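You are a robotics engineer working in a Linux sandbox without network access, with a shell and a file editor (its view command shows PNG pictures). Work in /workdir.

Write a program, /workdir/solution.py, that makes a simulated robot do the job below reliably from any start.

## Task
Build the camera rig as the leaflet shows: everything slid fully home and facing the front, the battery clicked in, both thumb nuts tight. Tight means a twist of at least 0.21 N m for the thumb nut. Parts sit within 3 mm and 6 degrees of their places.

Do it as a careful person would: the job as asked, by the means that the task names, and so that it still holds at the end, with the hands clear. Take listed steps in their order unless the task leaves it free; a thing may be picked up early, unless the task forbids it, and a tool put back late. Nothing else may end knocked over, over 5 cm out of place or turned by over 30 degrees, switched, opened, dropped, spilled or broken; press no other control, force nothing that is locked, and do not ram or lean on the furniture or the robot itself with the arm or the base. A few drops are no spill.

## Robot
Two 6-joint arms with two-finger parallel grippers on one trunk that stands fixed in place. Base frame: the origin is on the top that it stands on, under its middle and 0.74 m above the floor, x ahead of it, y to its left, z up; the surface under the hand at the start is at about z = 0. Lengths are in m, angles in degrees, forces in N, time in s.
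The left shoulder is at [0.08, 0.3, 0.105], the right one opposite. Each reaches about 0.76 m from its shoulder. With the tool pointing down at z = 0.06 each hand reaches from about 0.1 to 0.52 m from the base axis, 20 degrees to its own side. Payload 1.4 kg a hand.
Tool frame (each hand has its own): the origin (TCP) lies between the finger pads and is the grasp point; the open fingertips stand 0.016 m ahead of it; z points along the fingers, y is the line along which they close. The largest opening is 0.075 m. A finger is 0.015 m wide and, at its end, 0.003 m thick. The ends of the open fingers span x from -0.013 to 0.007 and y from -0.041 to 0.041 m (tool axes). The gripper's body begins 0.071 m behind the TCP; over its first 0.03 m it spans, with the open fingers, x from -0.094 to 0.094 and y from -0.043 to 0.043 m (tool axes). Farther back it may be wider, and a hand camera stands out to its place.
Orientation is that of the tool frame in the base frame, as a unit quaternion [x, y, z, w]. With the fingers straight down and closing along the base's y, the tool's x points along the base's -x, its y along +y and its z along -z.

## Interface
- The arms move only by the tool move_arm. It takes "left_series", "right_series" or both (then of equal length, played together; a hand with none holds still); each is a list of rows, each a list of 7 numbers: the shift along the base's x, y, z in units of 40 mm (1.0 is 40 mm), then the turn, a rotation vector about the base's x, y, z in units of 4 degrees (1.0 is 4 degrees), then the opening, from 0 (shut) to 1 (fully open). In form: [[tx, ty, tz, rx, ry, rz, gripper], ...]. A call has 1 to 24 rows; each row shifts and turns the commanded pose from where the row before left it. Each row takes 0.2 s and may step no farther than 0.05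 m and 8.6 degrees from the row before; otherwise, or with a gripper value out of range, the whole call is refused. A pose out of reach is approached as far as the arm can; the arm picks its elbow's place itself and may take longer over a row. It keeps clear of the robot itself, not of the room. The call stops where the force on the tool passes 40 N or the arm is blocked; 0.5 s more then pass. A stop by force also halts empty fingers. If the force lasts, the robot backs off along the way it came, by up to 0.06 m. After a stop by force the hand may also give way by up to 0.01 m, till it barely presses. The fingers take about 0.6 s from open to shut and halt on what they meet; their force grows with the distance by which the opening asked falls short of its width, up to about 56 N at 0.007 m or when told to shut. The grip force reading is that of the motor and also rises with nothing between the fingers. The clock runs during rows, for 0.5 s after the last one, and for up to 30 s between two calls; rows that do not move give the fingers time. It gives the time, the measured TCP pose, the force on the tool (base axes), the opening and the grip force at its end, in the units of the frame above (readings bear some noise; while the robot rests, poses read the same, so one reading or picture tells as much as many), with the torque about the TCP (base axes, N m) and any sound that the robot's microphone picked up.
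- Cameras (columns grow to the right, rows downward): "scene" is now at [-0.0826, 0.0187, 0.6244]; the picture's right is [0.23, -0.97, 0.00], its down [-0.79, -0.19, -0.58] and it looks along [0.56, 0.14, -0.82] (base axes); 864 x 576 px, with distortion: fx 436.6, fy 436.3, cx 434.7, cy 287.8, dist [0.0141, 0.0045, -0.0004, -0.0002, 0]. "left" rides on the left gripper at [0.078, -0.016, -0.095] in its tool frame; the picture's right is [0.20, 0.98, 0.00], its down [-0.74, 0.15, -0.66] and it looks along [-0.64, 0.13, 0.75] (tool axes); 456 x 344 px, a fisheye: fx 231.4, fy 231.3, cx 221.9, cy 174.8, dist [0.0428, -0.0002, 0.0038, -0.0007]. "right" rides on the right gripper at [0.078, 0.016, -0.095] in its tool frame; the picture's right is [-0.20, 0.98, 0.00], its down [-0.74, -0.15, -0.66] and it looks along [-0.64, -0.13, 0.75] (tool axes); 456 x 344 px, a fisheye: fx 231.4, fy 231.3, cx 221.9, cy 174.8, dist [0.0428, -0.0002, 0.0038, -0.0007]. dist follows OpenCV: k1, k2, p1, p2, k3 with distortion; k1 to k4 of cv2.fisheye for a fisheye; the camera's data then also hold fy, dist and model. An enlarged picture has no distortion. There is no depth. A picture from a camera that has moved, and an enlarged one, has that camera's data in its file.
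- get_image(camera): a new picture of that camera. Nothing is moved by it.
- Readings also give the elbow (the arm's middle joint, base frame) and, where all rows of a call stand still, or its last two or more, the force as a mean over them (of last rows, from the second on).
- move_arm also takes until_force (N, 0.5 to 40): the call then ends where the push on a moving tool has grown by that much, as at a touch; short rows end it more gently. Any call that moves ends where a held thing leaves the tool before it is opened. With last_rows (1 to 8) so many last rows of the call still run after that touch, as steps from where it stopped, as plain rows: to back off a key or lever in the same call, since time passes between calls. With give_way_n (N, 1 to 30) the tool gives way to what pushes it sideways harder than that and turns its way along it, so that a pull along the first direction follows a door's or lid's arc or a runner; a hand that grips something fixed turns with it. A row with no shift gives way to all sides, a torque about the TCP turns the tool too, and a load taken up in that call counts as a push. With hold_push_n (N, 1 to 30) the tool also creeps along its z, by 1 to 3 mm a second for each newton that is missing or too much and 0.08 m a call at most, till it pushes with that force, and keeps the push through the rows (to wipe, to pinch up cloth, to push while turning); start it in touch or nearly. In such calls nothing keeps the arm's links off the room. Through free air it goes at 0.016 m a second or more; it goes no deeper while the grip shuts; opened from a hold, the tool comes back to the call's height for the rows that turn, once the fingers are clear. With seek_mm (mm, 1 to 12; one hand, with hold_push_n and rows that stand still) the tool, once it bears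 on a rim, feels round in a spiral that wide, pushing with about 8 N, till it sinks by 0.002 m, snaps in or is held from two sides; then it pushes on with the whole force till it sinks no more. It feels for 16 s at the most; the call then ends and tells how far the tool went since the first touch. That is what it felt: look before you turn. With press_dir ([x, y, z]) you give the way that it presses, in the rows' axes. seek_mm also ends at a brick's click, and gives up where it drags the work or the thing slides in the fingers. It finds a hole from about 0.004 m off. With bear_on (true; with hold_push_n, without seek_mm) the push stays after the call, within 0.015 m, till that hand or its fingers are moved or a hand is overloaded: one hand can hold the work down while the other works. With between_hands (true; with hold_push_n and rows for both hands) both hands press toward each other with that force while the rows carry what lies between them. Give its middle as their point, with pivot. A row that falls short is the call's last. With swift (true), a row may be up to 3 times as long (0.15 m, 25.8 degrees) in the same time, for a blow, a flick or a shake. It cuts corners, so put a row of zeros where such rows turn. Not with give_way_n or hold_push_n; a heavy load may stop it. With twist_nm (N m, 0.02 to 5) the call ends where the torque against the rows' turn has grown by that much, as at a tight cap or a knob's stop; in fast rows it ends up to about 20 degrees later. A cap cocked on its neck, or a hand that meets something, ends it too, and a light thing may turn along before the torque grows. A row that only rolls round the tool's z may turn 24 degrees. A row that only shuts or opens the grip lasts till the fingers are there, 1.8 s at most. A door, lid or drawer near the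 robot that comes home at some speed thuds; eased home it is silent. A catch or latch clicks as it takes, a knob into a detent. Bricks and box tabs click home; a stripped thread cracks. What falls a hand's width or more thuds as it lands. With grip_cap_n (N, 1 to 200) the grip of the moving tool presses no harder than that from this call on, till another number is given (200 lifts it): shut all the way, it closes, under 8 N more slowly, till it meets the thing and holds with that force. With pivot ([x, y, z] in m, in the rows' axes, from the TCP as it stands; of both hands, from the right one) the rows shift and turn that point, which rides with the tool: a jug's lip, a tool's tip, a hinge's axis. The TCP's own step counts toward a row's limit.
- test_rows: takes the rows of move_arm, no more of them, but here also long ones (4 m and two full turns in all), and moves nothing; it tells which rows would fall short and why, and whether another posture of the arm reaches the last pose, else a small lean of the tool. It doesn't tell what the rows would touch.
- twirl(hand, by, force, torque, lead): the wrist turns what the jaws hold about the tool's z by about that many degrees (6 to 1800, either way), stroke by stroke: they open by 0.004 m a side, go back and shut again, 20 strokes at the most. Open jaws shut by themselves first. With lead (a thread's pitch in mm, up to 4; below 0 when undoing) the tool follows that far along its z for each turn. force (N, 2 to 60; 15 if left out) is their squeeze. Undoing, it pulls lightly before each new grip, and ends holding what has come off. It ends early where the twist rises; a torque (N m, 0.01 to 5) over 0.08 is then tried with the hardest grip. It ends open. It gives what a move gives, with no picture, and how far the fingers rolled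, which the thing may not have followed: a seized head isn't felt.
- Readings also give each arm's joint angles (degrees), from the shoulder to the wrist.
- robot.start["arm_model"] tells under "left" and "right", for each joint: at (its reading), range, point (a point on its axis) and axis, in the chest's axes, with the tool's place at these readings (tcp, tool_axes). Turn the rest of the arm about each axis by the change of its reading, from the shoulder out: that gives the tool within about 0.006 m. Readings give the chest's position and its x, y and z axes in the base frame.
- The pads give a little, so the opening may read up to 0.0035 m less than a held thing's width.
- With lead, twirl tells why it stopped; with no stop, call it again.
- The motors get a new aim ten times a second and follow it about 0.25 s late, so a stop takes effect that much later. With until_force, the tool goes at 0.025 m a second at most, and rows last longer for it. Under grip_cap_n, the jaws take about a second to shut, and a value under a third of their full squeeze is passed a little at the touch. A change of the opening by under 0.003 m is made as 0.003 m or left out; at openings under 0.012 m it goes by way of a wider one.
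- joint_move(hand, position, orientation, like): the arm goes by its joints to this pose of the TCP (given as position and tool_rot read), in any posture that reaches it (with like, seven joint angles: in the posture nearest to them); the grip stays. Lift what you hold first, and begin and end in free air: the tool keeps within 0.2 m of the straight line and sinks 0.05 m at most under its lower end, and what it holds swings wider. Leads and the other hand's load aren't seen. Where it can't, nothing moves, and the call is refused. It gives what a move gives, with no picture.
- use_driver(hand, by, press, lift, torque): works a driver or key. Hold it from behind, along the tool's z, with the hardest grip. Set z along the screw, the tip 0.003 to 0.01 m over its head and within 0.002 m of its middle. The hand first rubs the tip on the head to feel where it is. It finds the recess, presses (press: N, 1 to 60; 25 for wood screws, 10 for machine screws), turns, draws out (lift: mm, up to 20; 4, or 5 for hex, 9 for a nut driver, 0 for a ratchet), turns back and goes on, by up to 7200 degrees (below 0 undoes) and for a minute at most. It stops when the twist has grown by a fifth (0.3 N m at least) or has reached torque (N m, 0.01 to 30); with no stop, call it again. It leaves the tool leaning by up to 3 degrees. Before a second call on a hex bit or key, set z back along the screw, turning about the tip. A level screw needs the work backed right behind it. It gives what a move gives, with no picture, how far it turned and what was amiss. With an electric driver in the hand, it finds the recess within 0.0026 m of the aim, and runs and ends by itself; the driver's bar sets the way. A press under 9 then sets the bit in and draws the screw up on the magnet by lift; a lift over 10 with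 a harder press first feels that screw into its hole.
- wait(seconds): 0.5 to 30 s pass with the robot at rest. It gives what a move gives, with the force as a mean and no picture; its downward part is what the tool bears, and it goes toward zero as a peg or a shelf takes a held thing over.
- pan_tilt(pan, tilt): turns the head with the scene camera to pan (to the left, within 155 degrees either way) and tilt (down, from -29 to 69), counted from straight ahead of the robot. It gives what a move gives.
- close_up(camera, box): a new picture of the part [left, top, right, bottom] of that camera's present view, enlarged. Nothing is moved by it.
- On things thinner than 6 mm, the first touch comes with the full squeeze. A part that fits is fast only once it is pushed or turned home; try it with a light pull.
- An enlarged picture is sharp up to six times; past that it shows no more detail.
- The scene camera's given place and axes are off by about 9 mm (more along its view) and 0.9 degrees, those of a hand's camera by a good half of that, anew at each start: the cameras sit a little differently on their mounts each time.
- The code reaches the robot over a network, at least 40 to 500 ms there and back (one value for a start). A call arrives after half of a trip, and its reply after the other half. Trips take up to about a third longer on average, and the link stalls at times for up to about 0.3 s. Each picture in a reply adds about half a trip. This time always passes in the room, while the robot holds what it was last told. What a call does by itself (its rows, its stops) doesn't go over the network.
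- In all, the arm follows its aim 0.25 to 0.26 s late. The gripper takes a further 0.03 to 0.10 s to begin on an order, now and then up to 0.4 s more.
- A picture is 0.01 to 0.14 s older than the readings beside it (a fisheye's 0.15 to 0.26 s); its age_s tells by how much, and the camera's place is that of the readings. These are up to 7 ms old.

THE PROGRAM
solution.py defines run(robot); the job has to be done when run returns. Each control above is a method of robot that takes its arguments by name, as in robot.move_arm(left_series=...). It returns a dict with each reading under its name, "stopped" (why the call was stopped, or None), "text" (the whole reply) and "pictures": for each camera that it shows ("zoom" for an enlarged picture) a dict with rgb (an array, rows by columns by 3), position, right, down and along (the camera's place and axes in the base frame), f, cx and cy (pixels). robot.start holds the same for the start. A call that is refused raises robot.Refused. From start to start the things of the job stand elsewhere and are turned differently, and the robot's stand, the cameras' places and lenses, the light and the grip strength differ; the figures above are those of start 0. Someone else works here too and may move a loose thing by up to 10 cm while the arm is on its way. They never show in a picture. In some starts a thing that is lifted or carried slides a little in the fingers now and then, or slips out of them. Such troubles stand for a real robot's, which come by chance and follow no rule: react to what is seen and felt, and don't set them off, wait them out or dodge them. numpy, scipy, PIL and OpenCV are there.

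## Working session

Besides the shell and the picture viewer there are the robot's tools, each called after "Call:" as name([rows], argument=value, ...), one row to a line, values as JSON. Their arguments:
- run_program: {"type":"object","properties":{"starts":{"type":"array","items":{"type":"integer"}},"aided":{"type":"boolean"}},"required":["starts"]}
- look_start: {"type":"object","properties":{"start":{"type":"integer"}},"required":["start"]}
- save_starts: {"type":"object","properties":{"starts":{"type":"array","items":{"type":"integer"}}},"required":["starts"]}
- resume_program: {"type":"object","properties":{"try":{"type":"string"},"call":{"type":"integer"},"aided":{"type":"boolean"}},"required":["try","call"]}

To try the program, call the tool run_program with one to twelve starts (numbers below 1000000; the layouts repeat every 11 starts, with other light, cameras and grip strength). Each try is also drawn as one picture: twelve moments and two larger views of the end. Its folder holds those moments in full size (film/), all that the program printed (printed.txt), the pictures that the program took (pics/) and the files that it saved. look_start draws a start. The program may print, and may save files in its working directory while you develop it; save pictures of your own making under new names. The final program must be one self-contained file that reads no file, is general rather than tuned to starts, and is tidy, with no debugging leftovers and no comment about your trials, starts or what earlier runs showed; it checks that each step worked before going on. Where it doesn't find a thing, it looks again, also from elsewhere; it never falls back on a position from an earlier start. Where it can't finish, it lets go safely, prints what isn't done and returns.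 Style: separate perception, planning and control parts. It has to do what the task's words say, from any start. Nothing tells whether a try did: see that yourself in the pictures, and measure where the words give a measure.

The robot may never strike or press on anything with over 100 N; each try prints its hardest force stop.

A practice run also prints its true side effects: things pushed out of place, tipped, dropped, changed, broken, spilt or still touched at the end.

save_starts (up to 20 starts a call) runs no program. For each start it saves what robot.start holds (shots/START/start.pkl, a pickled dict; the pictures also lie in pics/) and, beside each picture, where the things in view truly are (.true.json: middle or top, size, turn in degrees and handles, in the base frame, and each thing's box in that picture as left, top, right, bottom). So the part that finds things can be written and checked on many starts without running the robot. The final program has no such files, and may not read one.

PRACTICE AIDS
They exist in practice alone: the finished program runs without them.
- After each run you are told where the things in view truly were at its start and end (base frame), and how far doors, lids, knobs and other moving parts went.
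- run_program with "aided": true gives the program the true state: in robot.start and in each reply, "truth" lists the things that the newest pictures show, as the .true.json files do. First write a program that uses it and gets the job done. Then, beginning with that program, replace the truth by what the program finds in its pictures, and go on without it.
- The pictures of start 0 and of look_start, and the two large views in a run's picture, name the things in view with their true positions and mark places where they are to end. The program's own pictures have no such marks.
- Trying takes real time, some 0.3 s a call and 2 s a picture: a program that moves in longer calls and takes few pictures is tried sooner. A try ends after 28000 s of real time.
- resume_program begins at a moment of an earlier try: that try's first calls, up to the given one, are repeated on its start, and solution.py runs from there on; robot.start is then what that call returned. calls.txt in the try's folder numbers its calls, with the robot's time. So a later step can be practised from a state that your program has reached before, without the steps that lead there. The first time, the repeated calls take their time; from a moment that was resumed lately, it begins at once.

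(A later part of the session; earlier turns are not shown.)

```bash
cd /workdir && cat src/g_paths.py && sed -n 1,280p src/h_grasps.py
```

```text
# =====================================================================================
# Planning: free space and paths
# =====================================================================================

LEVERS = np.array([0.5, 0.5, 0.42, 0.27, 0.2, 0.14])
FAR = 0.05


def stride(a, b):
    """About how far the hand travels between two postures."""
    return np.linalg.norm((b - a) * LEVERS, axis=-1)


def between(a, b, step):
    return a + np.linspace(0, 1, int(stride(a, b) / step) + 2)[:, None] * (b - a)


def distance_field(model, T):
    """The distance of points from a placed model; it is rough beyond `within`."""
    back = inv(T)

    def distance(points, within):
        local = apply(back, points)
        found = model.box_distance(local)
        near = found < within
        if near.any():
            found[near] = model.distance(local[near])
        return found

    return distance


class Space:
    """Tells how far an arm, with a given opening and load, stays from everything else."""

    def __init__(self, arm, obstacles, wall, opening, load=None):
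        self.arm, self.wall = arm, wall
        self.obstacles = [(distance_field(model, T), apply(T, model.centre), model.radius) for model, T in obstacles]
        parts = [(finger.skin(7 * MM) + side * opening / 2 * Y, 0.0) for side, finger in zip(SIDES, FINGERS)]
        parts.append((PALMS[arm.hand].skin(14 * MM), 4 * MM))
        if load is not None:
            parts.append((apply(load[1], load[0].skin(7 * MM)), 0.0))
        self.points = np.vstack([points for points, _ in parts])
        self.pads = np.concatenate([np.full(len(points), pad) for points, pad in parts])
        self.centres = (self.points.min(1) + self.points.max(1)) / 2
        self.radii = np.linalg.norm(self.points - self.centres[:, None], axis=2).max(1) + self.pads
        counts = (0, 6, 2, 6, 2, 2)
        self.bead_limb = np.repeat(np.arange(6), counts)
        self.bead_share = np.concatenate([(np.arange(n) + 1) / n for n in counts if n])[:, None]
        self.bead_radii = Kinematics.LIMB_RADII[self.bead_limb] + 5 * MM

    def narrow(self, gaps, tools, centres, distance):
        """Lowers the gaps to those that the hand and its load leave to a distance field."""
        rough = distance(centres, gaps.max() + self.radii) - self.radii
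        postures, groups = np.nonzero(rough < gaps[:, None])
        if len(postures):
            points = self.points[groups] @ tools[postures, :3, :3].transpose(0, 2, 1) + tools[postures, None, :3, 3]
            np.minimum.at(gaps, postures, distance(points, gaps.max() + 4 * MM).min(1) - self.pads[groups])

    def height(self, q):
        """About how far the hand and its load stay above the table."""
        tools = self.arm.true_tool(q)
        return (tools[:, 2, :3] @ self.centres.T - 0.5 * self.radii).min(1) + tools[:, 2, 3]

    def clearance(self, q, far=FAR):
        """The smallest gap in each posture (n, 6), or `far` where it is wider."""
        tools, read = self.arm.true_tool(q), self.arm.kinematics.tool(q)
        centres, read_centres = [self.centres @ T[:, :3, :3].transpose(0, 2, 1) + T[:, None, :3, 3] for T in (tools, read)]
        limbs = self.arm.kinematics.limbs(q)
        beads = limbs[:, self.bead_limb, 0] * (1 - self.bead_share) + limbs[:, self.bead_limb, 1] * self.bead_share
        everything = np.concatenate([beads, centres], 1).reshape(-1, 3)
        low, high = everything.min(0), everything.max(0)
        fields = [lambda points, _: points[..., 2], lambda points, _: points @ self.wall[:3] + self.wall[3]]
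        fields += [field for field, middle, radius in self.obstacles
                   if np.linalg.norm(middle - np.clip(middle, low, high)) < radius + far + 0.06]
        gaps = np.full(len(q), far)
        for distance in fields:
            np.minimum(gaps, (distance(beads, far + 0.06) - self.bead_radii).min(1), out=gaps)
            self.narrow(gaps, tools, centres, distance)
        for mount in MOUNTS:
            self.narrow(gaps, read, read_centres, distance_field(mount, np.eye(4)))
        for limb in (0, 1):
            start, along = limbs[:, None, limb, 0], limbs[:, None, limb, 1] - limbs[:, None, limb, 0]
            share = np.clip(((centres - start) * along).sum(2) / (along * along).sum(2), 0, 1)[..., None]
            own = np.linalg.norm(centres - start - share * along, axis=2) - Kinematics.LIMB_RADII[limb]
            np.minimum(gaps, (own - 0.7 * self.radii).min(1), out=gaps)
        return gaps


class Router:
    """Finds a way between two postures that keeps a gap to everything and a height above the table."""

    def __init__(self, space, start, goal, wanted, height):
        self.space, self.kinematics, self.wanted, self.height = space, space.arm.kinematics, wanted, height
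        self.ends = np.array([start, goal])
        self.end_gaps, self.end_heights = space.clearance(self.ends), space.height(self.ends)
        self.random = np.random.default_rng(1)

    def allowed(self, q):
        """Whether postures keep the gap and the height; both shrink toward the two ends to what these have."""
        away = stride(q[:, None], self.ends)
        gap = np.minimum(self.wanted, (np.minimum(self.end_gaps, 0.7 * self.end_gaps) - MM + 0.1 * away).min(1))
        height = np.minimum(self.height, (self.end_heights - 0.01 + 0.4 * away).min(1))
        return (self.space.clearance(q, self.wanted + MM) > gap) & (self.space.height(q) > height)

    def free(self, a, b):
        return all(self.allowed(between(a, b, step)).all() for step in (0.08, 0.012))

    def stops(self, count, width):
        """Free postures: above and behind both ends, and all round the straight way."""
        tools = self.kinematics.tool(self.ends)[self.random.integers(0, 2, count)]
        up, back = self.random.uniform(0, 0.15, (2, count, 1))
        tools[:, :3, 3] += up * Z - back * tools[:, :3, 2]
        raised = self.kinematics.solve(tools)[0]
        along = self.ends[0] + self.random.uniform(-0.1, 1.1, (count, 1)) * (self.ends[1] - self.ends[0])
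        along += width * self.random.uniform(0, 1, (count, 1)) * (self.random.normal(size=(count, 6)) - [0, 0.8, 0, 0, 0, 0])
        q = np.clip(np.vstack([raised, along]), self.kinematics.low + 3 * DEG, self.kinematics.high - 3 * DEG)
        q = q[self.allowed(q)]
        return q[np.argsort(stride(q[:, None], self.ends).sum(1) * self.random.uniform(1, 1.3, len(q)))]

    def find(self):
        if self.free(*self.ends):
            return list(self.ends)
        trees = [[self.ends[0]]], [[self.ends[1]]]
        for width in (0.4, 0.7, 1.0, 1.4):
            for stop in self.stops(25, width):
                joined = []
                for tree in trees:
                    nearest = sorted(tree[1:], key=lambda way: stride(way[-1], stop))[:2]
                    way = next((way for way in tree[:1] + nearest if self.free(way[-1], stop)), None)
                    if way:
                        tree.append(way + [stop])
                        joined.append(way)
                if len(joined) == 2:
                    return self.shorten(joined[0] + [stop] + joined[1][::-1])
        return None

    def shorten(self, way):
        for i in range(len(way) - 2, 0, -1):
            if self.free(way[i - 1], way[i + 1]):
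                del way[i]
        return way


# =====================================================================================
# Planning: grasps, and the way from where a thing lies to where it belongs
# =====================================================================================

class Pinch(NamedTuple):
    """Two opposite spots of a thing (mm): their middle, their line and distance, and how far the tips pass them."""
    centre: tuple
    axis: np.ndarray
    width: float
    cost: float = 0.0
    over: float = 7.0

    def contact(self):
        """The middle of the pinch in the tool's axes."""
        return np.array([1.75 - 0.45 * self.over, 0, 16 - self.over]) * MM

    def opening(self):
        return min(WIDEST, (self.width + 24) * MM)

    def tool(self, angle, side, skew=np.eye(3)):
        y = side * self.axis
        z = rot(self.axis * angle * DEG) @ unit(np.cross(self.axis, Z if abs(self.axis[2]) < 0.9 else X))
        return pose(np.array(self.centre) * MM, skew @ np.column_stack([np.cross(y, z), y, z])) @ pose(-self.contact())


class Grasp(NamedTuple):
    """The tool's pose in a thing's axes. A skewed grasp does not meet the thing's faces squarely."""
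    tool: np.ndarray
    pinch: Pinch
    cost: float
    skewed: bool = False

    def pads(self):
        return self.tool @ pose(self.pinch.contact())

    def width(self):
        return self.pinch.width * MM

    def fills(self, opening):
        """Whether fingers that are shut to this opening have the thing between them."""
        return max(self.width() - 8 * MM, 0.3 * self.width()) < opening < self.width() + 5 * MM


def spins(axis, centre, count):
    centre = pose(np.array(centre) * MM)
    return np.array([centre @ turn(axis, 2 * math.pi * i / count) @ inv(centre) for i in range(count)])


def finger_points(opening, step=3 * MM):
    return np.vstack([finger.skin(step).reshape(-1, 3) + side * opening / 2 * Y for side, finger in zip(SIDES, FINGERS)])


class Handling:
    """How one kind of thing is taken: its mass, its squeeze, its symmetries, and how it may be put down."""

    def __init__(self, kind, mass, squeeze, pinches, symmetries=np.eye(4)[None], rests=(np.eye(3),)):
        self.kind, self.model, self.mass, self.squeeze = kind, MODELS[kind], mass, squeeze
        self.pinches, self.symmetries, self.rests = pinches, symmetries, rests
        self.round = unit(rotvec(symmetries[1, :3, :3])) if len(symmetries) > 2 else np.zeros(3)
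        self._square = None

    def clears(self, T, points, gap):
        points = apply(T, points)
        points = points[self.model.box_distance(points) < gap * MM]
        return not len(points) or self.model.distance(points).min() > gap * MM

    def admits(self, pinch):
        """A test whether only the pads touch the thing in a grasp, and nothing does on the way in."""
        closed, opened = finger_points((pinch.width + 3) * MM), finger_points(pinch.opening())
        opened = np.vstack([opened - back * Z for back in (0, 0.012, 0.025)])
        palms = np.vstack([palm.skin(14 * MM) for palm in PALMS.values()]).reshape(-1, 3)
        return lambda square, T: self.clears(square, closed, 0.7) and self.clears(T, opened, 2) and self.clears(T, palms, 6)

    def square_grasps(self):
        if self._square is None:
            self._square = []
            for pinch in self.pinches:
                admits, step = self.admits(pinch), 5 if len(self.pinches) == 1 else 10
                tools = [pinch.tool(angle, side) for angle in range(0, 360, step) for side in SIDES]
                self._square += [Grasp(T, pinch, pinch.cost) for T in tools if admits(T, T)]
        return self._square

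    def awkward_grasps(self, arms, T):
        """Skewed and in-between grasps that reach the thing at this pose."""
        found = []
        for pinch in self.pinches:
            admits, skews = self.admits(pinch), (0,) if self.round.any() else (0, -8, 8, -16, 16, -24, 24)
            choices = list(itertools.product(range(0, 360, 5), SIDES, skews))
            tools = np.array([pinch.tool(angle, side, rot(T[2, :3] * skew * DEG)) for angle, side, skew in choices])
            room = np.max([arm.posture_for(T @ self.symmetries[:, None] @ tools, True)[1].max(0) for arm in arms], axis=0)
            found += [Grasp(tool, pinch, pinch.cost + abs(skew) / 12, abs(skew) > 10)
                      for tool, (angle, side, skew), fits in zip(tools, choices, room > 2.5 * DEG)
                      if fits and admits(pinch.tool(angle, side), tool)]
        return found


LYING = rot(90 * DEG * X)
HANDLINGS = {handling.kind: handling for handling in (
    Handling("camera", 0.23, 56, [Pinch((0, -15, 39.5), X, 44.2, over=5), Pinch((0, -32, 39.5), X, 40, 0.8, 4),
                                 *[Pinch((side * 38, 16, 60), Y, 40, 1.0, 5) for side in SIDES]]),
    Handling("battery", 0.03, 40, [Pinch((0, 0, 37.5), X, 34, over=3), Pinch((0, 0, 37), Y, 16, 0.5, 4),
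                                   Pinch((0, 0, 21), X, 34, 0.3, 3)], spins(Z, (0, 0, 0), 2), (np.eye(3), LYING)),
    Handling("hood", 0.03, 40, [Pinch((0, 0, 25), X, 56), Pinch((0, 0, 38), X, 56, 0.4, 5), Pinch((0, 0, 12), X, 56, 0.4, 5),
                                Pinch((0, 0, 25), Z, 50, 0.2),
                                *[Pinch((side * 26, 0, 38), Y, 30, 1.0, 4) for side in SIDES]], spins(Y, (0, 0, 25), 2)),
    Handling("grip", 0.05, 56, [Pinch((0, 0, 48), X, 29, 0, 9), Pinch((0, 0, 65), X, 29, 0.1, 9),
                                Pinch((0, 0, 89), X, 29, 0.5, 6)], spins(Z, (0, 0, 0), 24)),
    Handling("bar", 0.15, 56, [Pinch((0, 11, 7.5), Y, 32, over=1.5),
                               *[Pinch((side * 45, -16, 7.5), X, 31, 0.3, 1.5) for side in SIDES]]),
    Handling("nut", 0.03, 56, [Pinch((0, 0, 11), X, 28.4, over=4)], spins(Z, (0, 0, 0), 24)),
    Handling("light", 0.06, 56, [Pinch((0, 0, 45), X, 58, 0.2), Pinch((0, 0, 30), X, 58), Pinch((0, 4.3, 52), Y, 18.3, 1.0),
                                 *[Pinch((side * 25, 0, 48), Y, 27, 1.0, 3) for side in SIDES]]),
    Handling("microphone", 0.05, 56, [Pinch((0, 6.4, 34), X, 27, over=6), Pinch((0, -15, 34), X, 18.2, 0.4, 6),
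                                      Pinch((0, 27, 34), X, 20.4, 0.6, 6), Pinch((0, -31, 34), X, 18.2, 0.8, 6)]),
    Handling("filter", 0.01, 30, [Pinch((0, 0, 54), X, 26, over=4), Pinch((0, 0, 53), Y, 4.2, 0.2, 3),
                                  *[Pinch((0, side * 0.9, 27), X, 50, 0.5, 1) for side in SIDES]],
             spins(Z, (0, 0, 0), 2), ()),
    Handling("windshield", 0.005, 3, [Pinch((0, -10, 15.5), X, 31.4, over=7)], spins(Y, (0, 0, 15.5), 24)))}


class Joint(NamedTuple):
    """Where a thing belongs on its host (mm), the way that it goes in, and how far from there it first meets it.

    Its tips have to find the host, it takes the forces (N), and the last stretch needs a latch pressed or a thread turned.
    """
    name: str
    kind: str
    host: str
    seat: tuple
    way: np.ndarray
    travel: float
    tips: tuple
    forces: tuple
    shoe: bool = False
    last_stretch: float = 0.0

    def at(self, short, above=0.0):
        """The thing's pose on its host when it is so far (m) short of its seat."""
        return pose(np.array(self.seat) * MM - short * self.way + above * Z)

    def entry(self, gap):
        travel = self.travel * MM
        return self.at(travel, gap) if self.shoe else self.at(travel + gap)

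    def symmetry_toward(self, T):
        """The symmetry that turns a thing with this pose on its host the nearest to its seat."""
        symmetries = HANDLINGS[self.kind].symmetries
        return symmetries[np.trace(T @ symmetries, axis1=1, axis2=2).argmax()]


FOOT = ((0, 0, 0),)
LIGHTLY, FIRMLY = (2.5, 3.5, 4), (3, 6, 9)
JOINTS = (
    Joint("camera", "camera", "stand", (0, -11, 40), Y, 46, ((0, 16, 0),), FIRMLY, shoe=True),
    Joint("battery", "battery", "camera", (27.8, 16, 42), -Z, 27.5, ((-12, 0, 0), (12, 0, 0)), FIRMLY, last_stretch=10),
    Joint("hood", "hood", "camera", (0, -37, 14.5), Y, 16.5, ((0, 14.5, 25),), FIRMLY),
    Joint("left grip", "grip", "stand", (-105, 5, 40), -Z, 124, FOOT, FIRMLY),
    Joint("right grip", "grip", "stand", (105, 5, 40), -Z, 124, FOOT, FIRMLY),
    Joint("top bar", "bar", "stand", (0, -6, 135), -Z, 29, ((-105, 11, 0), (105, 11, 0)), FIRMLY),
    Joint("left nut", "nut", "stand", (-105, 5, 147), -Z, 17, FOOT, LIGHTLY, last_stretch=7),
    Joint("right nut", "nut", "stand", (105, 5, 147), -Z, 17, FOOT, LIGHTLY, last_stretch=7),
    Joint("light", "light", "bar", (-45, 10.1, 12), Y, 25, ((0, 1.7, 0),), LIGHTLY, shoe=True),
    Joint("microphone", "microphone", "bar", (45, 6.0, 12), Y, 25, ((0, 5.8, 0),), LIGHTLY, shoe=True),
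    Joint("filter", "filter", "light", (0, -7.2, 20.3), -Z, 39, ((-18, 0, 0), (18, 0, 0)), LIGHTLY),
    Joint("windshield", "windshield", "microphone", (0, -28, 18.5), Y, 40, ((0, 26, 15.5),), LIGHTLY))


def rest(kind, rotation=None):
    """A thing's pose on the table at the origin, with its middle above that."""
    model, T = MODELS[kind], pose(rotation=rotation)
    corners = apply(T, model.corners)
    lowest = min([apply(T, block.corners)[:, 2].min() for block in model.blocks]
                 + [apply(T, [drum.start, drum.end])[:, 2].min() - drum.radius * np.linalg.norm(np.cross(T[2, :3], drum.axis))
                    for drum in model.drums])
    return shift(*(-(corners.min(0) + corners.max(0))[:2] / 2), -lowest) @ T


def lift_of(arm, kind, T):
    """The shift that takes a thing off the table: far out it also comes nearer, beside an arm's mount it leaves that."""
    for mount in MOUNTS:
        if mount.box_distance(apply(T, MODELS[kind].corners)).min() < 0.01:
            return 0.025 * Z + 0.03 * unit((T[:3, 3] - mount.centre) * [1, 1, 0])
    out = (T[:3, 3] - arm.kinematics.base) * [1, 1, 0]
    far = 0.0 if kind == "filter" else np.clip((np.linalg.norm(out) - 0.5) / 0.1, 0, 1)
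    return (0.03 - 0.015 * far) * Z - 0.02 * far * unit(out)


def comfort(arm, tools):
    """The cost of a series of tool poses (first axis), by the room to the joints' ends and to a locked wrist."""
    q, room = arm.posture_for(tools, rough=True)
    room, locked = room.min(0), np.maximum(0, np.abs(q[..., 4]).max(0) / (25 * DEG) - 2)
    return np.where(room > 2.5 * DEG, 2 * np.maximum(0, 1 - room / (14 * DEG)) ** 2 + locked ** 2, np.inf)


def crowding(gap):
    return 2 * max(0.0, 1 - gap / (10 * MM)) ** 2 if gap > 1.5 * MM else np.inf


class Sites:
    """The costs of some grasps of a thing, for one arm, at some places. Room is checked only on demand."""

    def __init__(self, transfer, arm, paths, way=None):
        """The thing passes the poses of a path and is let go or taken at the last; without a way it is on the table."""
        self.transfer, self.arm, self.paths = transfer, arm, paths
        self.obstacles = transfer.world.obstacles_when_parked(arm, transfer.ignored)
        variants = transfer.variants
        self.costs = np.full((len(paths),) + variants.shape[:2], np.inf, np.float32)
        self.checked = np.zeros(self.costs.shape, bool)
        outline = np.vstack([finger_points(0.04, 0.02), PALMS[arm.hand].corners])
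        upright, above = None, None
        for i, path in enumerate(paths):
            if upright is None or not np.allclose(upright, path[-1, 2]):
                upright, tools = path[-1, 2], path[-1] @ variants
                above = np.nonzero((tools[..., 2, :3] @ outline.T).min(-1) + tools[..., 2, 3] > 0)
            tools = path[[0, -1], None] @ variants[above]
            aside = np.arccos(np.clip(tools[-1, :, :3, 2] @ (-Z if way is None else way), -1, 1))
            self.costs[i][above] = comfort(arm, tools) + transfer.base[above[0]] + aside ** 2 * (0.6 if way is None else 1.0)
        if way is not None:
            self.costs[:, [grasp.skewed for grasp in transfer.grasps]] = np.inf
        self.best = self.costs.min(2)

    def check(self, place, grasp):
        """Makes the cost of the cheapest variant a true one; tells whether it already was."""
        index = place, grasp, self.costs[place, grasp].argmin()
        if self.checked[index]:
            return True
        width, tools = self.transfer.grasps[grasp].width(), self.paths[place] @ self.transfer.variants[index[1:]]
        backing = np.array([tools[-1] @ shift(z=-back) for back in (0, 0.015, 0.03)])
        gap = FAR
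        for poses, opening in ((backing, min(width + 12 * MM, WIDEST)), (tools, width)):
            q, room = self.arm.posture_for(poses)
            if gap < MM or room.min() < DEG:
                gap = 0.0
            else:
                gap = min(gap, Space(self.arm, self.obstacles, self.transfer.world.wall, opening).clearance(q, 12 * MM).min())
        self.costs[index] += crowding(gap)
        self.checked[index], self.best[place, grasp] = True, self.costs[place, grasp].min()
        return False

    def symmetry(self, place, grasp):
        return self.transfer.handling.symmetries[self.costs[place, grasp].argmin()]

    def hold(self, place, grasp):
        return Hold(self.arm, self.transfer.grasps[grasp], self.symmetry(place, grasp))

    def sound(self, count):
        """Up to so many grasps, spread over all costs, that truly fit at the first place."""
        found = np.flatnonzero(np.isfinite(self.best[0]))
        found = found[np.argsort(self.best[0, found])][::len(found) // (8 * count) + 1]
        for grasp in found:
            while np.isfinite(self.best[0, grasp]) and not self.check(0, grasp):
                pass
        return sorted(found[np.isfinite(self.best[0, found])], key=lambda grasp: self.best[0, grasp])[:count]


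class Hold(NamedTuple):
    """An arm's grasp on one of a thing's symmetries."""
    arm: Arm
    grasp: Grasp
    symmetry: np.ndarray

    def tool(self):
        return self.symmetry @ self.grasp.tool


class Leg(NamedTuple):
    """One carry. The thing is picked and brought to a goal, where the other hand may take it, or else to its seat."""
    body: Body
    cost: float
    pick: Hold
    goal: np.ndarray = None
    taker: Hold = None
    seat_symmetry: np.ndarray = None


class Transfer:
    """Finds the cheapest way to carry a thing: put down and taken anew up to twice, or passed from hand to hand."""
```

```bash
cd /workdir && sed -n 281,520p src/h_grasps.py && cat src/i_control.py
```

```text
    REGRASP, PASS = 2.0, 4.0

    def __init__(self, world, body, grasps=None, awkward=False, ignored=(), shunned=None):
        self.world, self.body, self.handling, self.ignored = world, body, HANDLINGS[body.kind], [body, *ignored]
        self.grasps = grasps or self.handling.square_grasps()
        if awkward:
            self.grasps = self.grasps + self.handling.awkward_grasps(world.arms, body.pose())
        self.random = np.random.default_rng(world.setbacks)
        self.base = np.array([grasp.cost for grasp in self.grasps])
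        self.base += min(body.setbacks, 3) * 0.4 * self.random.uniform(size=len(self.grasps))
        self.variants = self.handling.symmetries[None] @ np.array([grasp.tool for grasp in self.grasps])[:, None]
        self.picks, self.stages, self.shunned = self.on_table([body.pose()]), [], shunned

    def on_table(self, poses):
        return [Sites(self, arm, np.array([[pose(lift_of(arm, self.body.kind, T)) @ T, T] for T in poses]))
                for arm in self.world.arms]

    def at_seat(self, joint, host):
        shorts = np.linspace(joint.travel, joint.last_stretch, 2 + int(joint.travel / 25)) * MM
        path = host.pose() @ np.array([joint.entry(0.01)] + [joint.at(short) for short in shorts])
        return [Sites(self, arm, path[None], host.pose()[:3, :3] @ joint.way) for arm in self.world.arms]

    def free_spots(self):
        """Some places among the things where there is room to put one down."""
        world = self.world
        known = ConvexHull(world.on_table).equations
        grid = np.array([(x, y, 0.02) for x in np.arange(-0.2, 0.7, 0.025) for y in np.arange(-0.8, 0.8, 0.025)])
        grid = grid[(grid[:, :2] @ known[:, :2].T + known[:, 2]).max(1) < 0.02]
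        gaps = [other.model.box_distance(apply(inv(other.pose()), grid)) for other in world.bodies if other is not self.body]
        gaps.append(np.linalg.norm(grid, axis=1) - 0.06)
        if self.shunned is not None:
            gaps.append(np.linalg.norm(grid - self.shunned, axis=1) - 0.15)
        gaps = np.min(gaps, axis=0) - self.body.model.radius
        reaches = np.array([np.linalg.norm(grid - arm.kinematics.base, axis=1) for arm in world.arms])
        spots = []
        for stretch in (*np.abs(reaches - 0.32), np.abs(reaches.max(0) - 0.3)):
            worth = np.where((gaps > 0.012) & (reaches.min(0) > 0.17), np.minimum(gaps, 0.07) - 0.4 * stretch, -np.inf)
            for _ in range(3):
                if np.isfinite(worth.max()):
                    spots.append(grid[worth.argmax()])
                    worth[np.linalg.norm(grid - spots[-1], axis=1) < 0.08] = -np.inf
        return np.unique(np.array(spots).reshape(-1, 3), axis=0)

    def add_stages(self):
        poses = []
        for rotation in self.handling.rests:
            T = rest(self.body.kind, rotation)
            yaws = range(0, 1 if abs(T[2, :3] @ self.handling.round) > 0.9 else 360, 15)
            poses += [flat_pose(x, y, yaw * DEG) @ T for x, y, _ in self.free_spots() for yaw in yaws]
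        self.stages = self.on_table(poses) if poses else []

    def cheapest(self, ends, stops):
        """The cost and the sites of the best chain by the costs as they stand."""
        onward, resting = [np.array([sites.best.min(0) for sites in ends])], []
        middle = np.array([sites.best for sites in self.stages]) if stops else None
        for _ in range(stops):
            resting.append(middle + onward[-1][:, None])
            onward.append((middle + resting[-1].min((0, 2))[:, None]).min(1) + self.REGRASP)
        totals = np.array([sites.best[0] for sites in self.picks]) + np.array(onward)
        count, arm, grasp = np.unravel_index(totals.argmin(), totals.shape)
        chain = [(self.picks[arm], 0, grasp)]
        for costs in resting[:count][::-1]:
            place = (middle[arm, :, grasp] + costs.min((0, 2))).argmin()
            chain.append((self.stages[arm], place, grasp))
            arm, grasp = np.unravel_index(costs[:, place].argmin(), costs[:, place].shape)
            chain.append((self.stages[arm], place, grasp))
        return totals.min(), chain + [(ends[arm], ends[arm].best[:, grasp].argmin(), grasp)]

    def search(self, ends, stops):
        for _ in range(1500):
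            cost, chain = self.cheapest(ends, stops)
            if not np.isfinite(cost):
                break
            if all([sites.check(place, grasp) for sites, place, grasp in chain]):
                (pick, _, grasp), (sites, place, _) = chain[:2]
                leg = Leg(self.body, cost, pick.hold(0, grasp))
                if sites in self.stages:
                    return leg._replace(goal=sites.paths[place, -1] @ sites.symmetry(place, grasp))
                return leg._replace(seat_symmetry=sites.symmetry(place, grasp))
        return None

    def least(self, ends):
        """The cost of the cheapest single site."""
        while True:
            sites = min(ends, key=lambda sites: sites.best.min())
            place, grasp = np.unravel_index(sites.best.argmin(), sites.best.shape)
            if not np.isfinite(sites.best[place, grasp]) or sites.check(place, grasp):
                return sites.best[place, grasp]

    def from_hand_to_hand(self, seats):
        options = []
        for pick, seat in zip(self.picks, seats[::-1]):
            symmetries = self.handling.symmetries[::len(self.handling.symmetries) // 8 + 1]
            options += [(pick.best[0, first] + seat.best[0, second] + self.PASS, pick.hold(0, first),
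                         Hold(seat.arm, self.grasps[second], symmetry), seat.symmetry(0, second))
                        for first, second, symmetry in itertools.product(pick.sound(80), seat.sound(25), symmetries)]
        for cost, giver, taker, seat_symmetry in sorted(options, key=lambda option: option[0]):
            goal = meeting_place(self.world, self.body, giver, taker, self.random) if hands_agree(giver, taker) else None
            if goal is not None:
                return Leg(self.body, cost, giver, goal, taker, seat_symmetry)
        return None

    def to_seat(self, joint, host):
        seats = self.at_seat(joint, host)
        leg, bound = self.search(seats, 0), self.least(self.picks) + self.least(seats)
        if np.isfinite(bound) and (leg is None or leg.cost > bound + self.REGRASP + 0.5):
            self.add_stages()
            leg = self.search(seats, 2 if self.stages else 0)
        if np.isfinite(bound) and leg is None:
            leg = self.from_hand_to_hand(seats)
        return leg

    def aside(self):
        self.add_stages()
        return self.search(self.stages, 0) if self.stages else None


PASSING_ROOM = 8 * MM


def hands_agree(giver, taker):
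    """Whether one hand can come up to a thing and the other leave it without meeting."""
    between_tools = inv(giver.grasp.tool) @ taker.tool()
    if between_tools[2, 2] > 0.5:
        return False
    for holder, comer, T in ((giver, taker, between_tools), (taker, giver, inv(between_tools))):
        opening = min(comer.grasp.width() + PASSING_ROOM, WIDEST)
        points = np.vstack([finger_points(opening, 5 * MM), PALMS[comer.arm.hand].skin(14 * MM).reshape(-1, 3)])
        for back, gap in ((0, 3.5 * MM), (0.025, 8 * MM), (0.05, 0.018)):
            for model, local in holder.arm.hand_pieces(holder.grasp.width()):
                if distance_field(model, local)(apply(T, points - back * Z), gap).min() < gap:
                    return False
    return True


def meeting_place(world, body, giver, taker, random):
    """A pose in free air at which both hands can hold a thing."""
    places = np.tile(np.eye(4), (5000, 1, 1))
    places[:, :3, :3] = Rotation.from_quat(random.normal(size=(len(places), 4))).as_matrix()
    places[:, :3, 3] = random.uniform((0.15, -0.2, 0.15), (0.45, 0.2, 0.4), (len(places), 3))
    backing = np.array([shift(z=-back) for back in (0, 0.05)])[:, None]
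    tools = [places @ giver.grasp.tool @ backing, places @ taker.tool() @ backing]
    costs = comfort(giver.arm, tools[0]) + comfort(taker.arm, tools[1]) + places[:, 2, 3]
    for i in np.argsort(costs)[:min(25, (costs < 1.5).sum())]:
        postures = [hold.arm.posture_for(poses[:, i])[0] for hold, poses in zip((giver, taker), tools)]
        gaps = []
        for hold, q, other, other_q in zip((giver, taker), postures, (taker, giver), postures[::-1]):
            model, local = other.arm.link_piece(other_q[0])
            obstacles = world.things([body]) + [(model, other.arm.true_tool(other_q[0]) @ local)]
            gaps.append(Space(hold.arm, obstacles, world.wall, WIDEST).clearance(q).min())
        if min(gaps) > 0.035:
            return places[i]
    return None


def plan_leg(world, body, joint, host):
    """The next carry toward fitting a thing; it may be that of another thing which is in the way."""
    tight = 3.0
    transfer = Transfer(world, body)
    if transfer.least(transfer.picks) > tight:
        transfer = Transfer(world, body, awkward=True)
    cost = transfer.least(transfer.picks)
    if cost > tight:
        others = [other for other in world.loose() if other is not body]
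        for other in sorted(others, key=lambda other: np.linalg.norm(other.centre() - body.centre()))[:3]:
            freed = Transfer(world, body, awkward=True, ignored=[other])
            if freed.least(freed.picks) + 1 < cost:
                leg = Transfer(world, other, awkward=True, shunned=body.centre()).aside()
                if leg is not None:
                    return leg
    return transfer.to_seat(joint, host)


def plan_regrasp(world, body, joint, host):
    """A hold on a thing that is on its host but not yet home."""
    transfer = Transfer(world, body)
    seats = transfer.at_seat(joint, host)
    if not np.isfinite(transfer.least(seats)):
        return None
    sites = min(seats, key=lambda sites: sites.best.min())
    return sites.hold(0, sites.best[0].argmin())


def plan_set_down(world, arm):
    """A pose on the table to which an arm can bring its load as it holds it now."""
    body = arm.load
    transfer = Transfer(world, body, [body.grasp._replace(tool=inv(body.local))])
    transfer.add_stages()
    sites = [sites for sites in transfer.stages if sites.arm is arm]
    if not sites or not np.isfinite(transfer.least(sites)):
        return None
    place = sites[0].best[:, 0].argmin()
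    return sites[0].paths[place, -1] @ sites[0].symmetry(place, 0)


FINGERTIP = np.array([1.75, 0, 16]) * MM


def plan_press(world, body, point):
    """An arm, and the turn of its tool, with which the shut fingers can press down on a point."""
    choices = [(lean, rot(rot(Z * toward * DEG) @ Y * lean * DEG) @ rot(Z * roll * DEG) @ rot(math.pi * Y))
               for lean in range(0, 50, 10) for toward in range(0, 360 if lean else 1, 30) for roll in range(0, 360, 20)]
    tools = np.array([pose(point, rotation) @ pose(-FINGERTIP) for _, rotation in choices])
    paths = np.array([shift(z=-0.012) @ tools, shift(z=0.02) @ tools])
    options = []
    for arm in world.arms:
        q = arm.posture_for(paths[0])[0]
        costs = comfort(arm, paths) + np.array([(lean / 25) ** 2 for lean, _ in choices]) + 3 * np.abs(q[:, 4])
        space = Space(arm, world.obstacles_when_parked(arm, [body]), world.wall, 0.0)
        order = np.argsort(costs)[:np.isfinite(costs).sum()]
        free = (i for i in order if space.clearance(q[i:i + 1], 0.01)[0] > 6 * MM)
        options += [(costs[i], arm, tools[i, :3, :3]) for i in itertools.islice(free, 1)]
    return min(options, key=lambda option: option[0])[1:] if options else None


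STROKE_OPENING = 0.046


def plan_stroke(world, nut, axis):
    """An arm, a grasp, and the falling angles about an axis of the longest good stroke round a nut."""
    angles = -np.arange(0, 720, 6) * DEG
    turns = np.array([axis @ turn(Z, angle) for angle in angles[:60]])
    options = []
    for arm in world.arms:
        space = Space(arm, world.obstacles_when_parked(arm, [nut]), world.wall, STROKE_OPENING)
        for grasp in HANDLINGS["nut"].square_grasps():
            lean = math.acos(np.clip(-grasp.tool[2, 2], -1, 1)) / DEG
            if lean > 70 or grasp.tool[0, 1] < 0:
                continue
            q, room = arm.posture_for(np.array([turns, shift(z=-8 * MM) @ turns]) @ grasp.tool)
            fits = (room.min(0) > 6 * DEG) & (np.abs(q[0, :, 4]) < 65 * DEG)
            if fits.any():
                fits[fits] = space.clearance(q[1, fits], 0.01) > 2 * MM
            runs, count = ndimage.label(np.tile(fits, 2))
            run = max((np.flatnonzero(runs == i + 1) for i in range(count)), key=len, default=[])
            run = run[max(0, len(run) - 26) // 2:][:26]
            if len(run) > 4:
                options.append((6 * len(run) - 1.5 * lean, arm, grasp, angles[run]))
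    return max(options, key=lambda option: option[0])[1:] if options else None


# =====================================================================================
# Control: moving a soft arm with friction in its joints
# =====================================================================================

class Trouble(Exception):
    """A step did not work; it may be tried anew."""


class Driver:
    """Moves one arm. Postures are those that the joints should read; the commands lie beyond them.

    A small filter learns how far the robot's own aim lies from the reckoned one, the sag and the friction.
    """

    STIFFNESS = np.array([80.0, 80, 80, 5, 5, 5])
    FRICTION = np.array([0.25, 0.45, 0.55, 0.43, 0.4, 0.38]) * DEG
    SCATTER = np.array([0.12, 0.18, 0.18, 0.18, 0.12, 0.14]) * DEG
    AIM_DOUBT = np.diag(np.concatenate([spread_of(2.5, 0.5), np.zeros(12)]) ** 2)
    ROWS = 24

    def __init__(self, world, arm):
        self.world, self.robot, self.arm, self.kinematics = world, world.robot, arm, arm.kinematics
        self.command, self.opening, self.squeeze = arm.q.copy(), WIDEST, None
        self.lean, self.sag, self.friction = np.zeros(6), np.zeros(6), self.FRICTION.copy()
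        self.doubt = self.AIM_DOUBT + np.diag(np.concatenate([np.zeros(6), self.SCATTER, 0.2 * self.FRICTION]) ** 2)
        self.force, self.moment, self.heard = np.zeros(3), np.zeros(3), ""

    def rows(self, commands):
        """Rows of move_arm through some commanded postures, split where they are too long."""
        rows, before = [], self.kinematics.tool(self.command)
        for q in commands:
            q = np.clip(q, self.kinematics.low + 0.3 * DEG, self.kinematics.high - 0.3 * DEG)
            q[2] = max(q[2], 17 * DEG)
            distance, angle = pose_gap(before, self.kinematics.tool(q))
            count = int(max(distance / 0.045, angle / (7.5 * DEG))) + 1
            for T in self.kinematics.tool(np.linspace(self.command, q, count + 1)[1:]):
                rows.append([*(T[:3, 3] - before[:3, 3]) / 0.04, *rotvec(T[:3, :3] @ before[:3, :3].T) / (4 * DEG),
                             self.opening / WIDEST])
                before = T
            self.command = q
        return np.array(rows).tolist()

    def send(self, commands, **options):
        hand, rows = self.arm.hand, self.rows(commands)
        for first in range(0, len(rows), self.ROWS):
            reply = self.robot.move_arm(**{hand + "_series": rows[first:first + self.ROWS]}, **options)
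            self.world.read(reply)
            self.force, self.moment = np.array(reply[hand + "_contact_force"]), np.array(reply[hand + "_ft_torque"])
            self.heard += "".join(line for line in reply["text"].split("\n") if line.startswith("heard"))
            if reply["stopped"] or "out of reach" in reply["text"]:
                self.command, self.lean = self.arm.q.copy(), np.zeros(6)
                self.doubt += 2 * self.AIM_DOUBT
                raise Trouble(f"the {hand} arm was stopped: {reply['stopped'] or 'out of reach'}")
            if self.arm.load is not None and not self.arm.load.grasp.fills(self.arm.width):
                raise Trouble(f"the {self.arm.load.kind} has slipped")

    def give(self, q, force, point):
        """How far the commands must lie beyond a posture for the hand to exert a force at a point of the tool."""
        lever = self.kinematics.tool(q)[:3, :3] @ point
        return self.kinematics.jacobian(q).T @ np.concatenate([force, np.cross(lever, force)]) / self.STIFFNESS

    def bearing(self, q):
        """The part of the command that carries the load."""
        load = self.arm.load
        if load is None:
            return self.sag
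        return self.sag + self.give(q, 9.81 * HANDLINGS[load.kind].mass * Z, apply(load.local, load.model.centre))

    def commands(self, postures):
        found, before = [], self.arm.q
        for q in postures:
            self.lean = np.clip(self.lean + (q - before) / (0.15 * DEG), -1, 1)
            found.append(q + self.lean * self.friction + self.bearing(q))
            before = q
        return found

    def learn(self, start):
        """Takes in where the joints have come to rest in free air."""
        q, axes = self.arm.q, np.eye(6)
        axes[3:, 3:] = self.kinematics.tool(q)[:3, :3]
        slopes = np.hstack([np.linalg.solve(self.kinematics.jacobian(q), axes), np.eye(6), np.diag(self.lean)])
        sliding = (np.abs(self.lean) > 0.99) & (np.abs(q - start) > 0.1 * DEG)
        noise = np.diag(np.where(sliding, self.SCATTER, self.friction) ** 2)
        miss = self.command - self.lean * self.friction - self.bearing(q) - q
        if miss @ np.linalg.solve(slopes @ self.doubt @ slopes.T + noise, miss) > 40:
            self.doubt += self.AIM_DOUBT
        gain = self.doubt @ slopes.T @ np.linalg.inv(slopes @ self.doubt @ slopes.T + noise)
        step = gain @ miss
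        self.doubt -= gain @ slopes @ self.doubt
        self.command = self.command - slopes[:, :6] @ step[:6]
        self.sag, self.friction = self.sag + step[6:12], self.friction + step[12:]

    def forget(self, travel):
        """The sag that was learnt in one place holds less in the next."""
        keep = np.ones(18)
        keep[6:12] = math.exp(-travel / 0.12 - 0.05)
        self.sag = self.sag * keep[6:12]
        self.doubt = self.doubt * np.outer(keep, keep) + np.diag((1 - keep ** 2) * np.tile(1.3 * self.SCATTER, 3) ** 2)

    def follow(self, postures, free=True):
        """Passes through postures, one a row; free tells that nothing is touched at the end."""
        start = self.arm.q
        if free:
            self.forget(stride(start, postures[-1]))
        commands = self.commands(postures)
        self.send(commands + commands[-1:])
        distance, angle = pose_gap(*self.kinematics.tool(np.array([postures[-1], self.arm.q])))
        if free and (distance > 0.025 or angle > 7 * DEG):
            self.doubt += 4 * self.AIM_DOUBT
            raise Trouble(f"the {self.arm.hand} arm has met something")
        if free:
            self.learn(start)

    def home_in(self, goal, onward, miss, tolerance):
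        """Comes up to a posture till miss() is small, each joint from the side that it will go on from."""
        run_up = np.where(onward < goal, -1, 1) * np.maximum(np.abs(onward - goal), 0.3 * DEG)
        for attempt in range(8):
            self.follow([goal - share * run_up for share in (0.7, 1, 1, 0.6, 0.3, 0.1, 0)], free=False)
            self.sag = self.sag + (0.8 if attempt < 2 else 0.55) * np.clip(goal - self.arm.q, -DEG, DEG)
            if miss() < tolerance * (1 + 0.1 * attempt):
                break

    def carry_on(self, changes):
        """Shifts the present command by some changes of posture, one a row."""
        commands = list(self.command + changes)
        self.send(commands + commands[-1:])

    def press(self, postures, force, point, ramp=2):
        """Passes through postures while the hand exerts a force (base axes) at a point of the tool."""
        postures = [postures[0]] * (ramp - 1) + list(postures)
        commands = [command + min(1, (i + 1) / ramp) * self.give(q, force, point)
                    for i, (q, command) in enumerate(zip(postures, self.commands(postures)))]
        self.send(commands + commands[-1:])

    def relax(self, rows=2):
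        """Takes the force off where the hand stands."""
        self.lean = np.zeros(6)
        easy = self.arm.q + self.bearing(self.arm.q)
        self.send([*np.linspace(self.command, easy, rows)[1:], easy])

    def posture(self, T):
        q, room = self.arm.posture_for(T)
        if np.min(room) < 0:
            raise Trouble(f"a pose is out of the {self.arm.hand} arm's reach")
        return q

    def first_free(self, tools):
        """The posture for the first of some tool poses that is within reach and has room, or else for the last."""
        q, room = self.arm.posture_for(np.array(tools))
        fitting = np.flatnonzero((room > 2 * DEG) & (self.space().clearance(q) > 5 * MM))
        return q[fitting[0]] if len(fitting) else self.posture(tools[-1])

    def postures_near(self, tools):
        """Postures for tool poses, kept within the joints' ranges."""
        q = self.arm.posture_for(np.array(tools))[0]
        return list(np.clip(q, self.kinematics.low + DEG, self.kinematics.high - DEG))

    def line(self, goal, step=8 * MM):
        """Postures along the straight way to a true tool pose."""
        start = self.arm.tool.pose()
        distance, angle = pose_gap(start, goal)
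        count = int(max(distance, 0.15 * angle) / step) + 1
        return self.posture(np.array([blend(start, goal, (i + 1) / count) for i in range(count)]))

    def glide(self, goal, step=8 * MM, free=True):
        self.follow(self.line(goal, step), free)

    def withdraw(self, offset):
        """Shifts the hand (base axes); where a joint is at its end, the hand leans instead."""
        postures, start = [self.arm.q], self.kinematics.tool(self.arm.q)
        for share in np.linspace(0, 1, int(np.linalg.norm(offset) / (6 * MM)) + 2)[1:]:
            postures.append(self.kinematics.nearest(pose(share * offset) @ start, postures[-1]))
        self.follow(postures[1:], free=False)

    def space(self):
        load = self.arm.load
        return Space(self.arm, self.world.obstacles(self.arm), self.world.wall,
                     self.opening if load is None else self.arm.width, None if load is None else (load.model, load.local))

    def travel(self, goal, demands=()):
        """Goes through free space to a posture, the slower the nearer it is to something."""
        space = self.space()
        demands = demands or [(0.025, 0.11)] * (self.arm.load is None) + [(0.025, 0.0), (0.01, 0.0)]
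        way = next(filter(None, (Router(space, self.arm.q, goal, *demand).find() for demand in demands)), None)
        if way is None:
            raise Trouble(f"there is no free way for the {self.arm.hand} arm")
        postures = []
        for a, b in zip(way, way[1:]):
            fine = between(a, b, 4 * MM)
            along = stride(a, fine)
            pace = np.clip(4 * MM + 0.7 * space.clearance(fine), 6 * MM, 0.04)
            pace[[0, -1]] = np.minimum(pace[[0, -1]], 0.01)
            pace = np.sqrt((pace ** 2 + 0.012 * np.abs(along[:, None] - along)).min(1))
            times = np.concatenate([[0], np.cumsum(np.diff(along) / pace[1:])])
            shares = np.interp(np.linspace(0, times[-1], int(times[-1]) + 2)[1:], times, np.linspace(0, 1, len(fine)))
            postures += list(a + shares[:, None] * (b - a))
        self.follow(postures)

    def shut(self, squeeze):
        options = {} if squeeze == self.squeeze else {"grip_cap_n": squeeze}
        self.opening, self.squeeze = 0.0, squeeze
        self.send([self.command] * 3, **options)

    def open(self, opening):
        self.opening = min(opening, WIDEST)
        self.follow([self.arm.q] * 3, free=False)

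    def park(self):
        """Folds the arm away to its own side."""
        postures = np.array([self.arm.folded(swing) for swing in (110, 125, 95, 140)])
        if stride(postures, self.arm.q).min() > 0.03:
            self.travel(postures[self.space().clearance(postures).argmax()])
```

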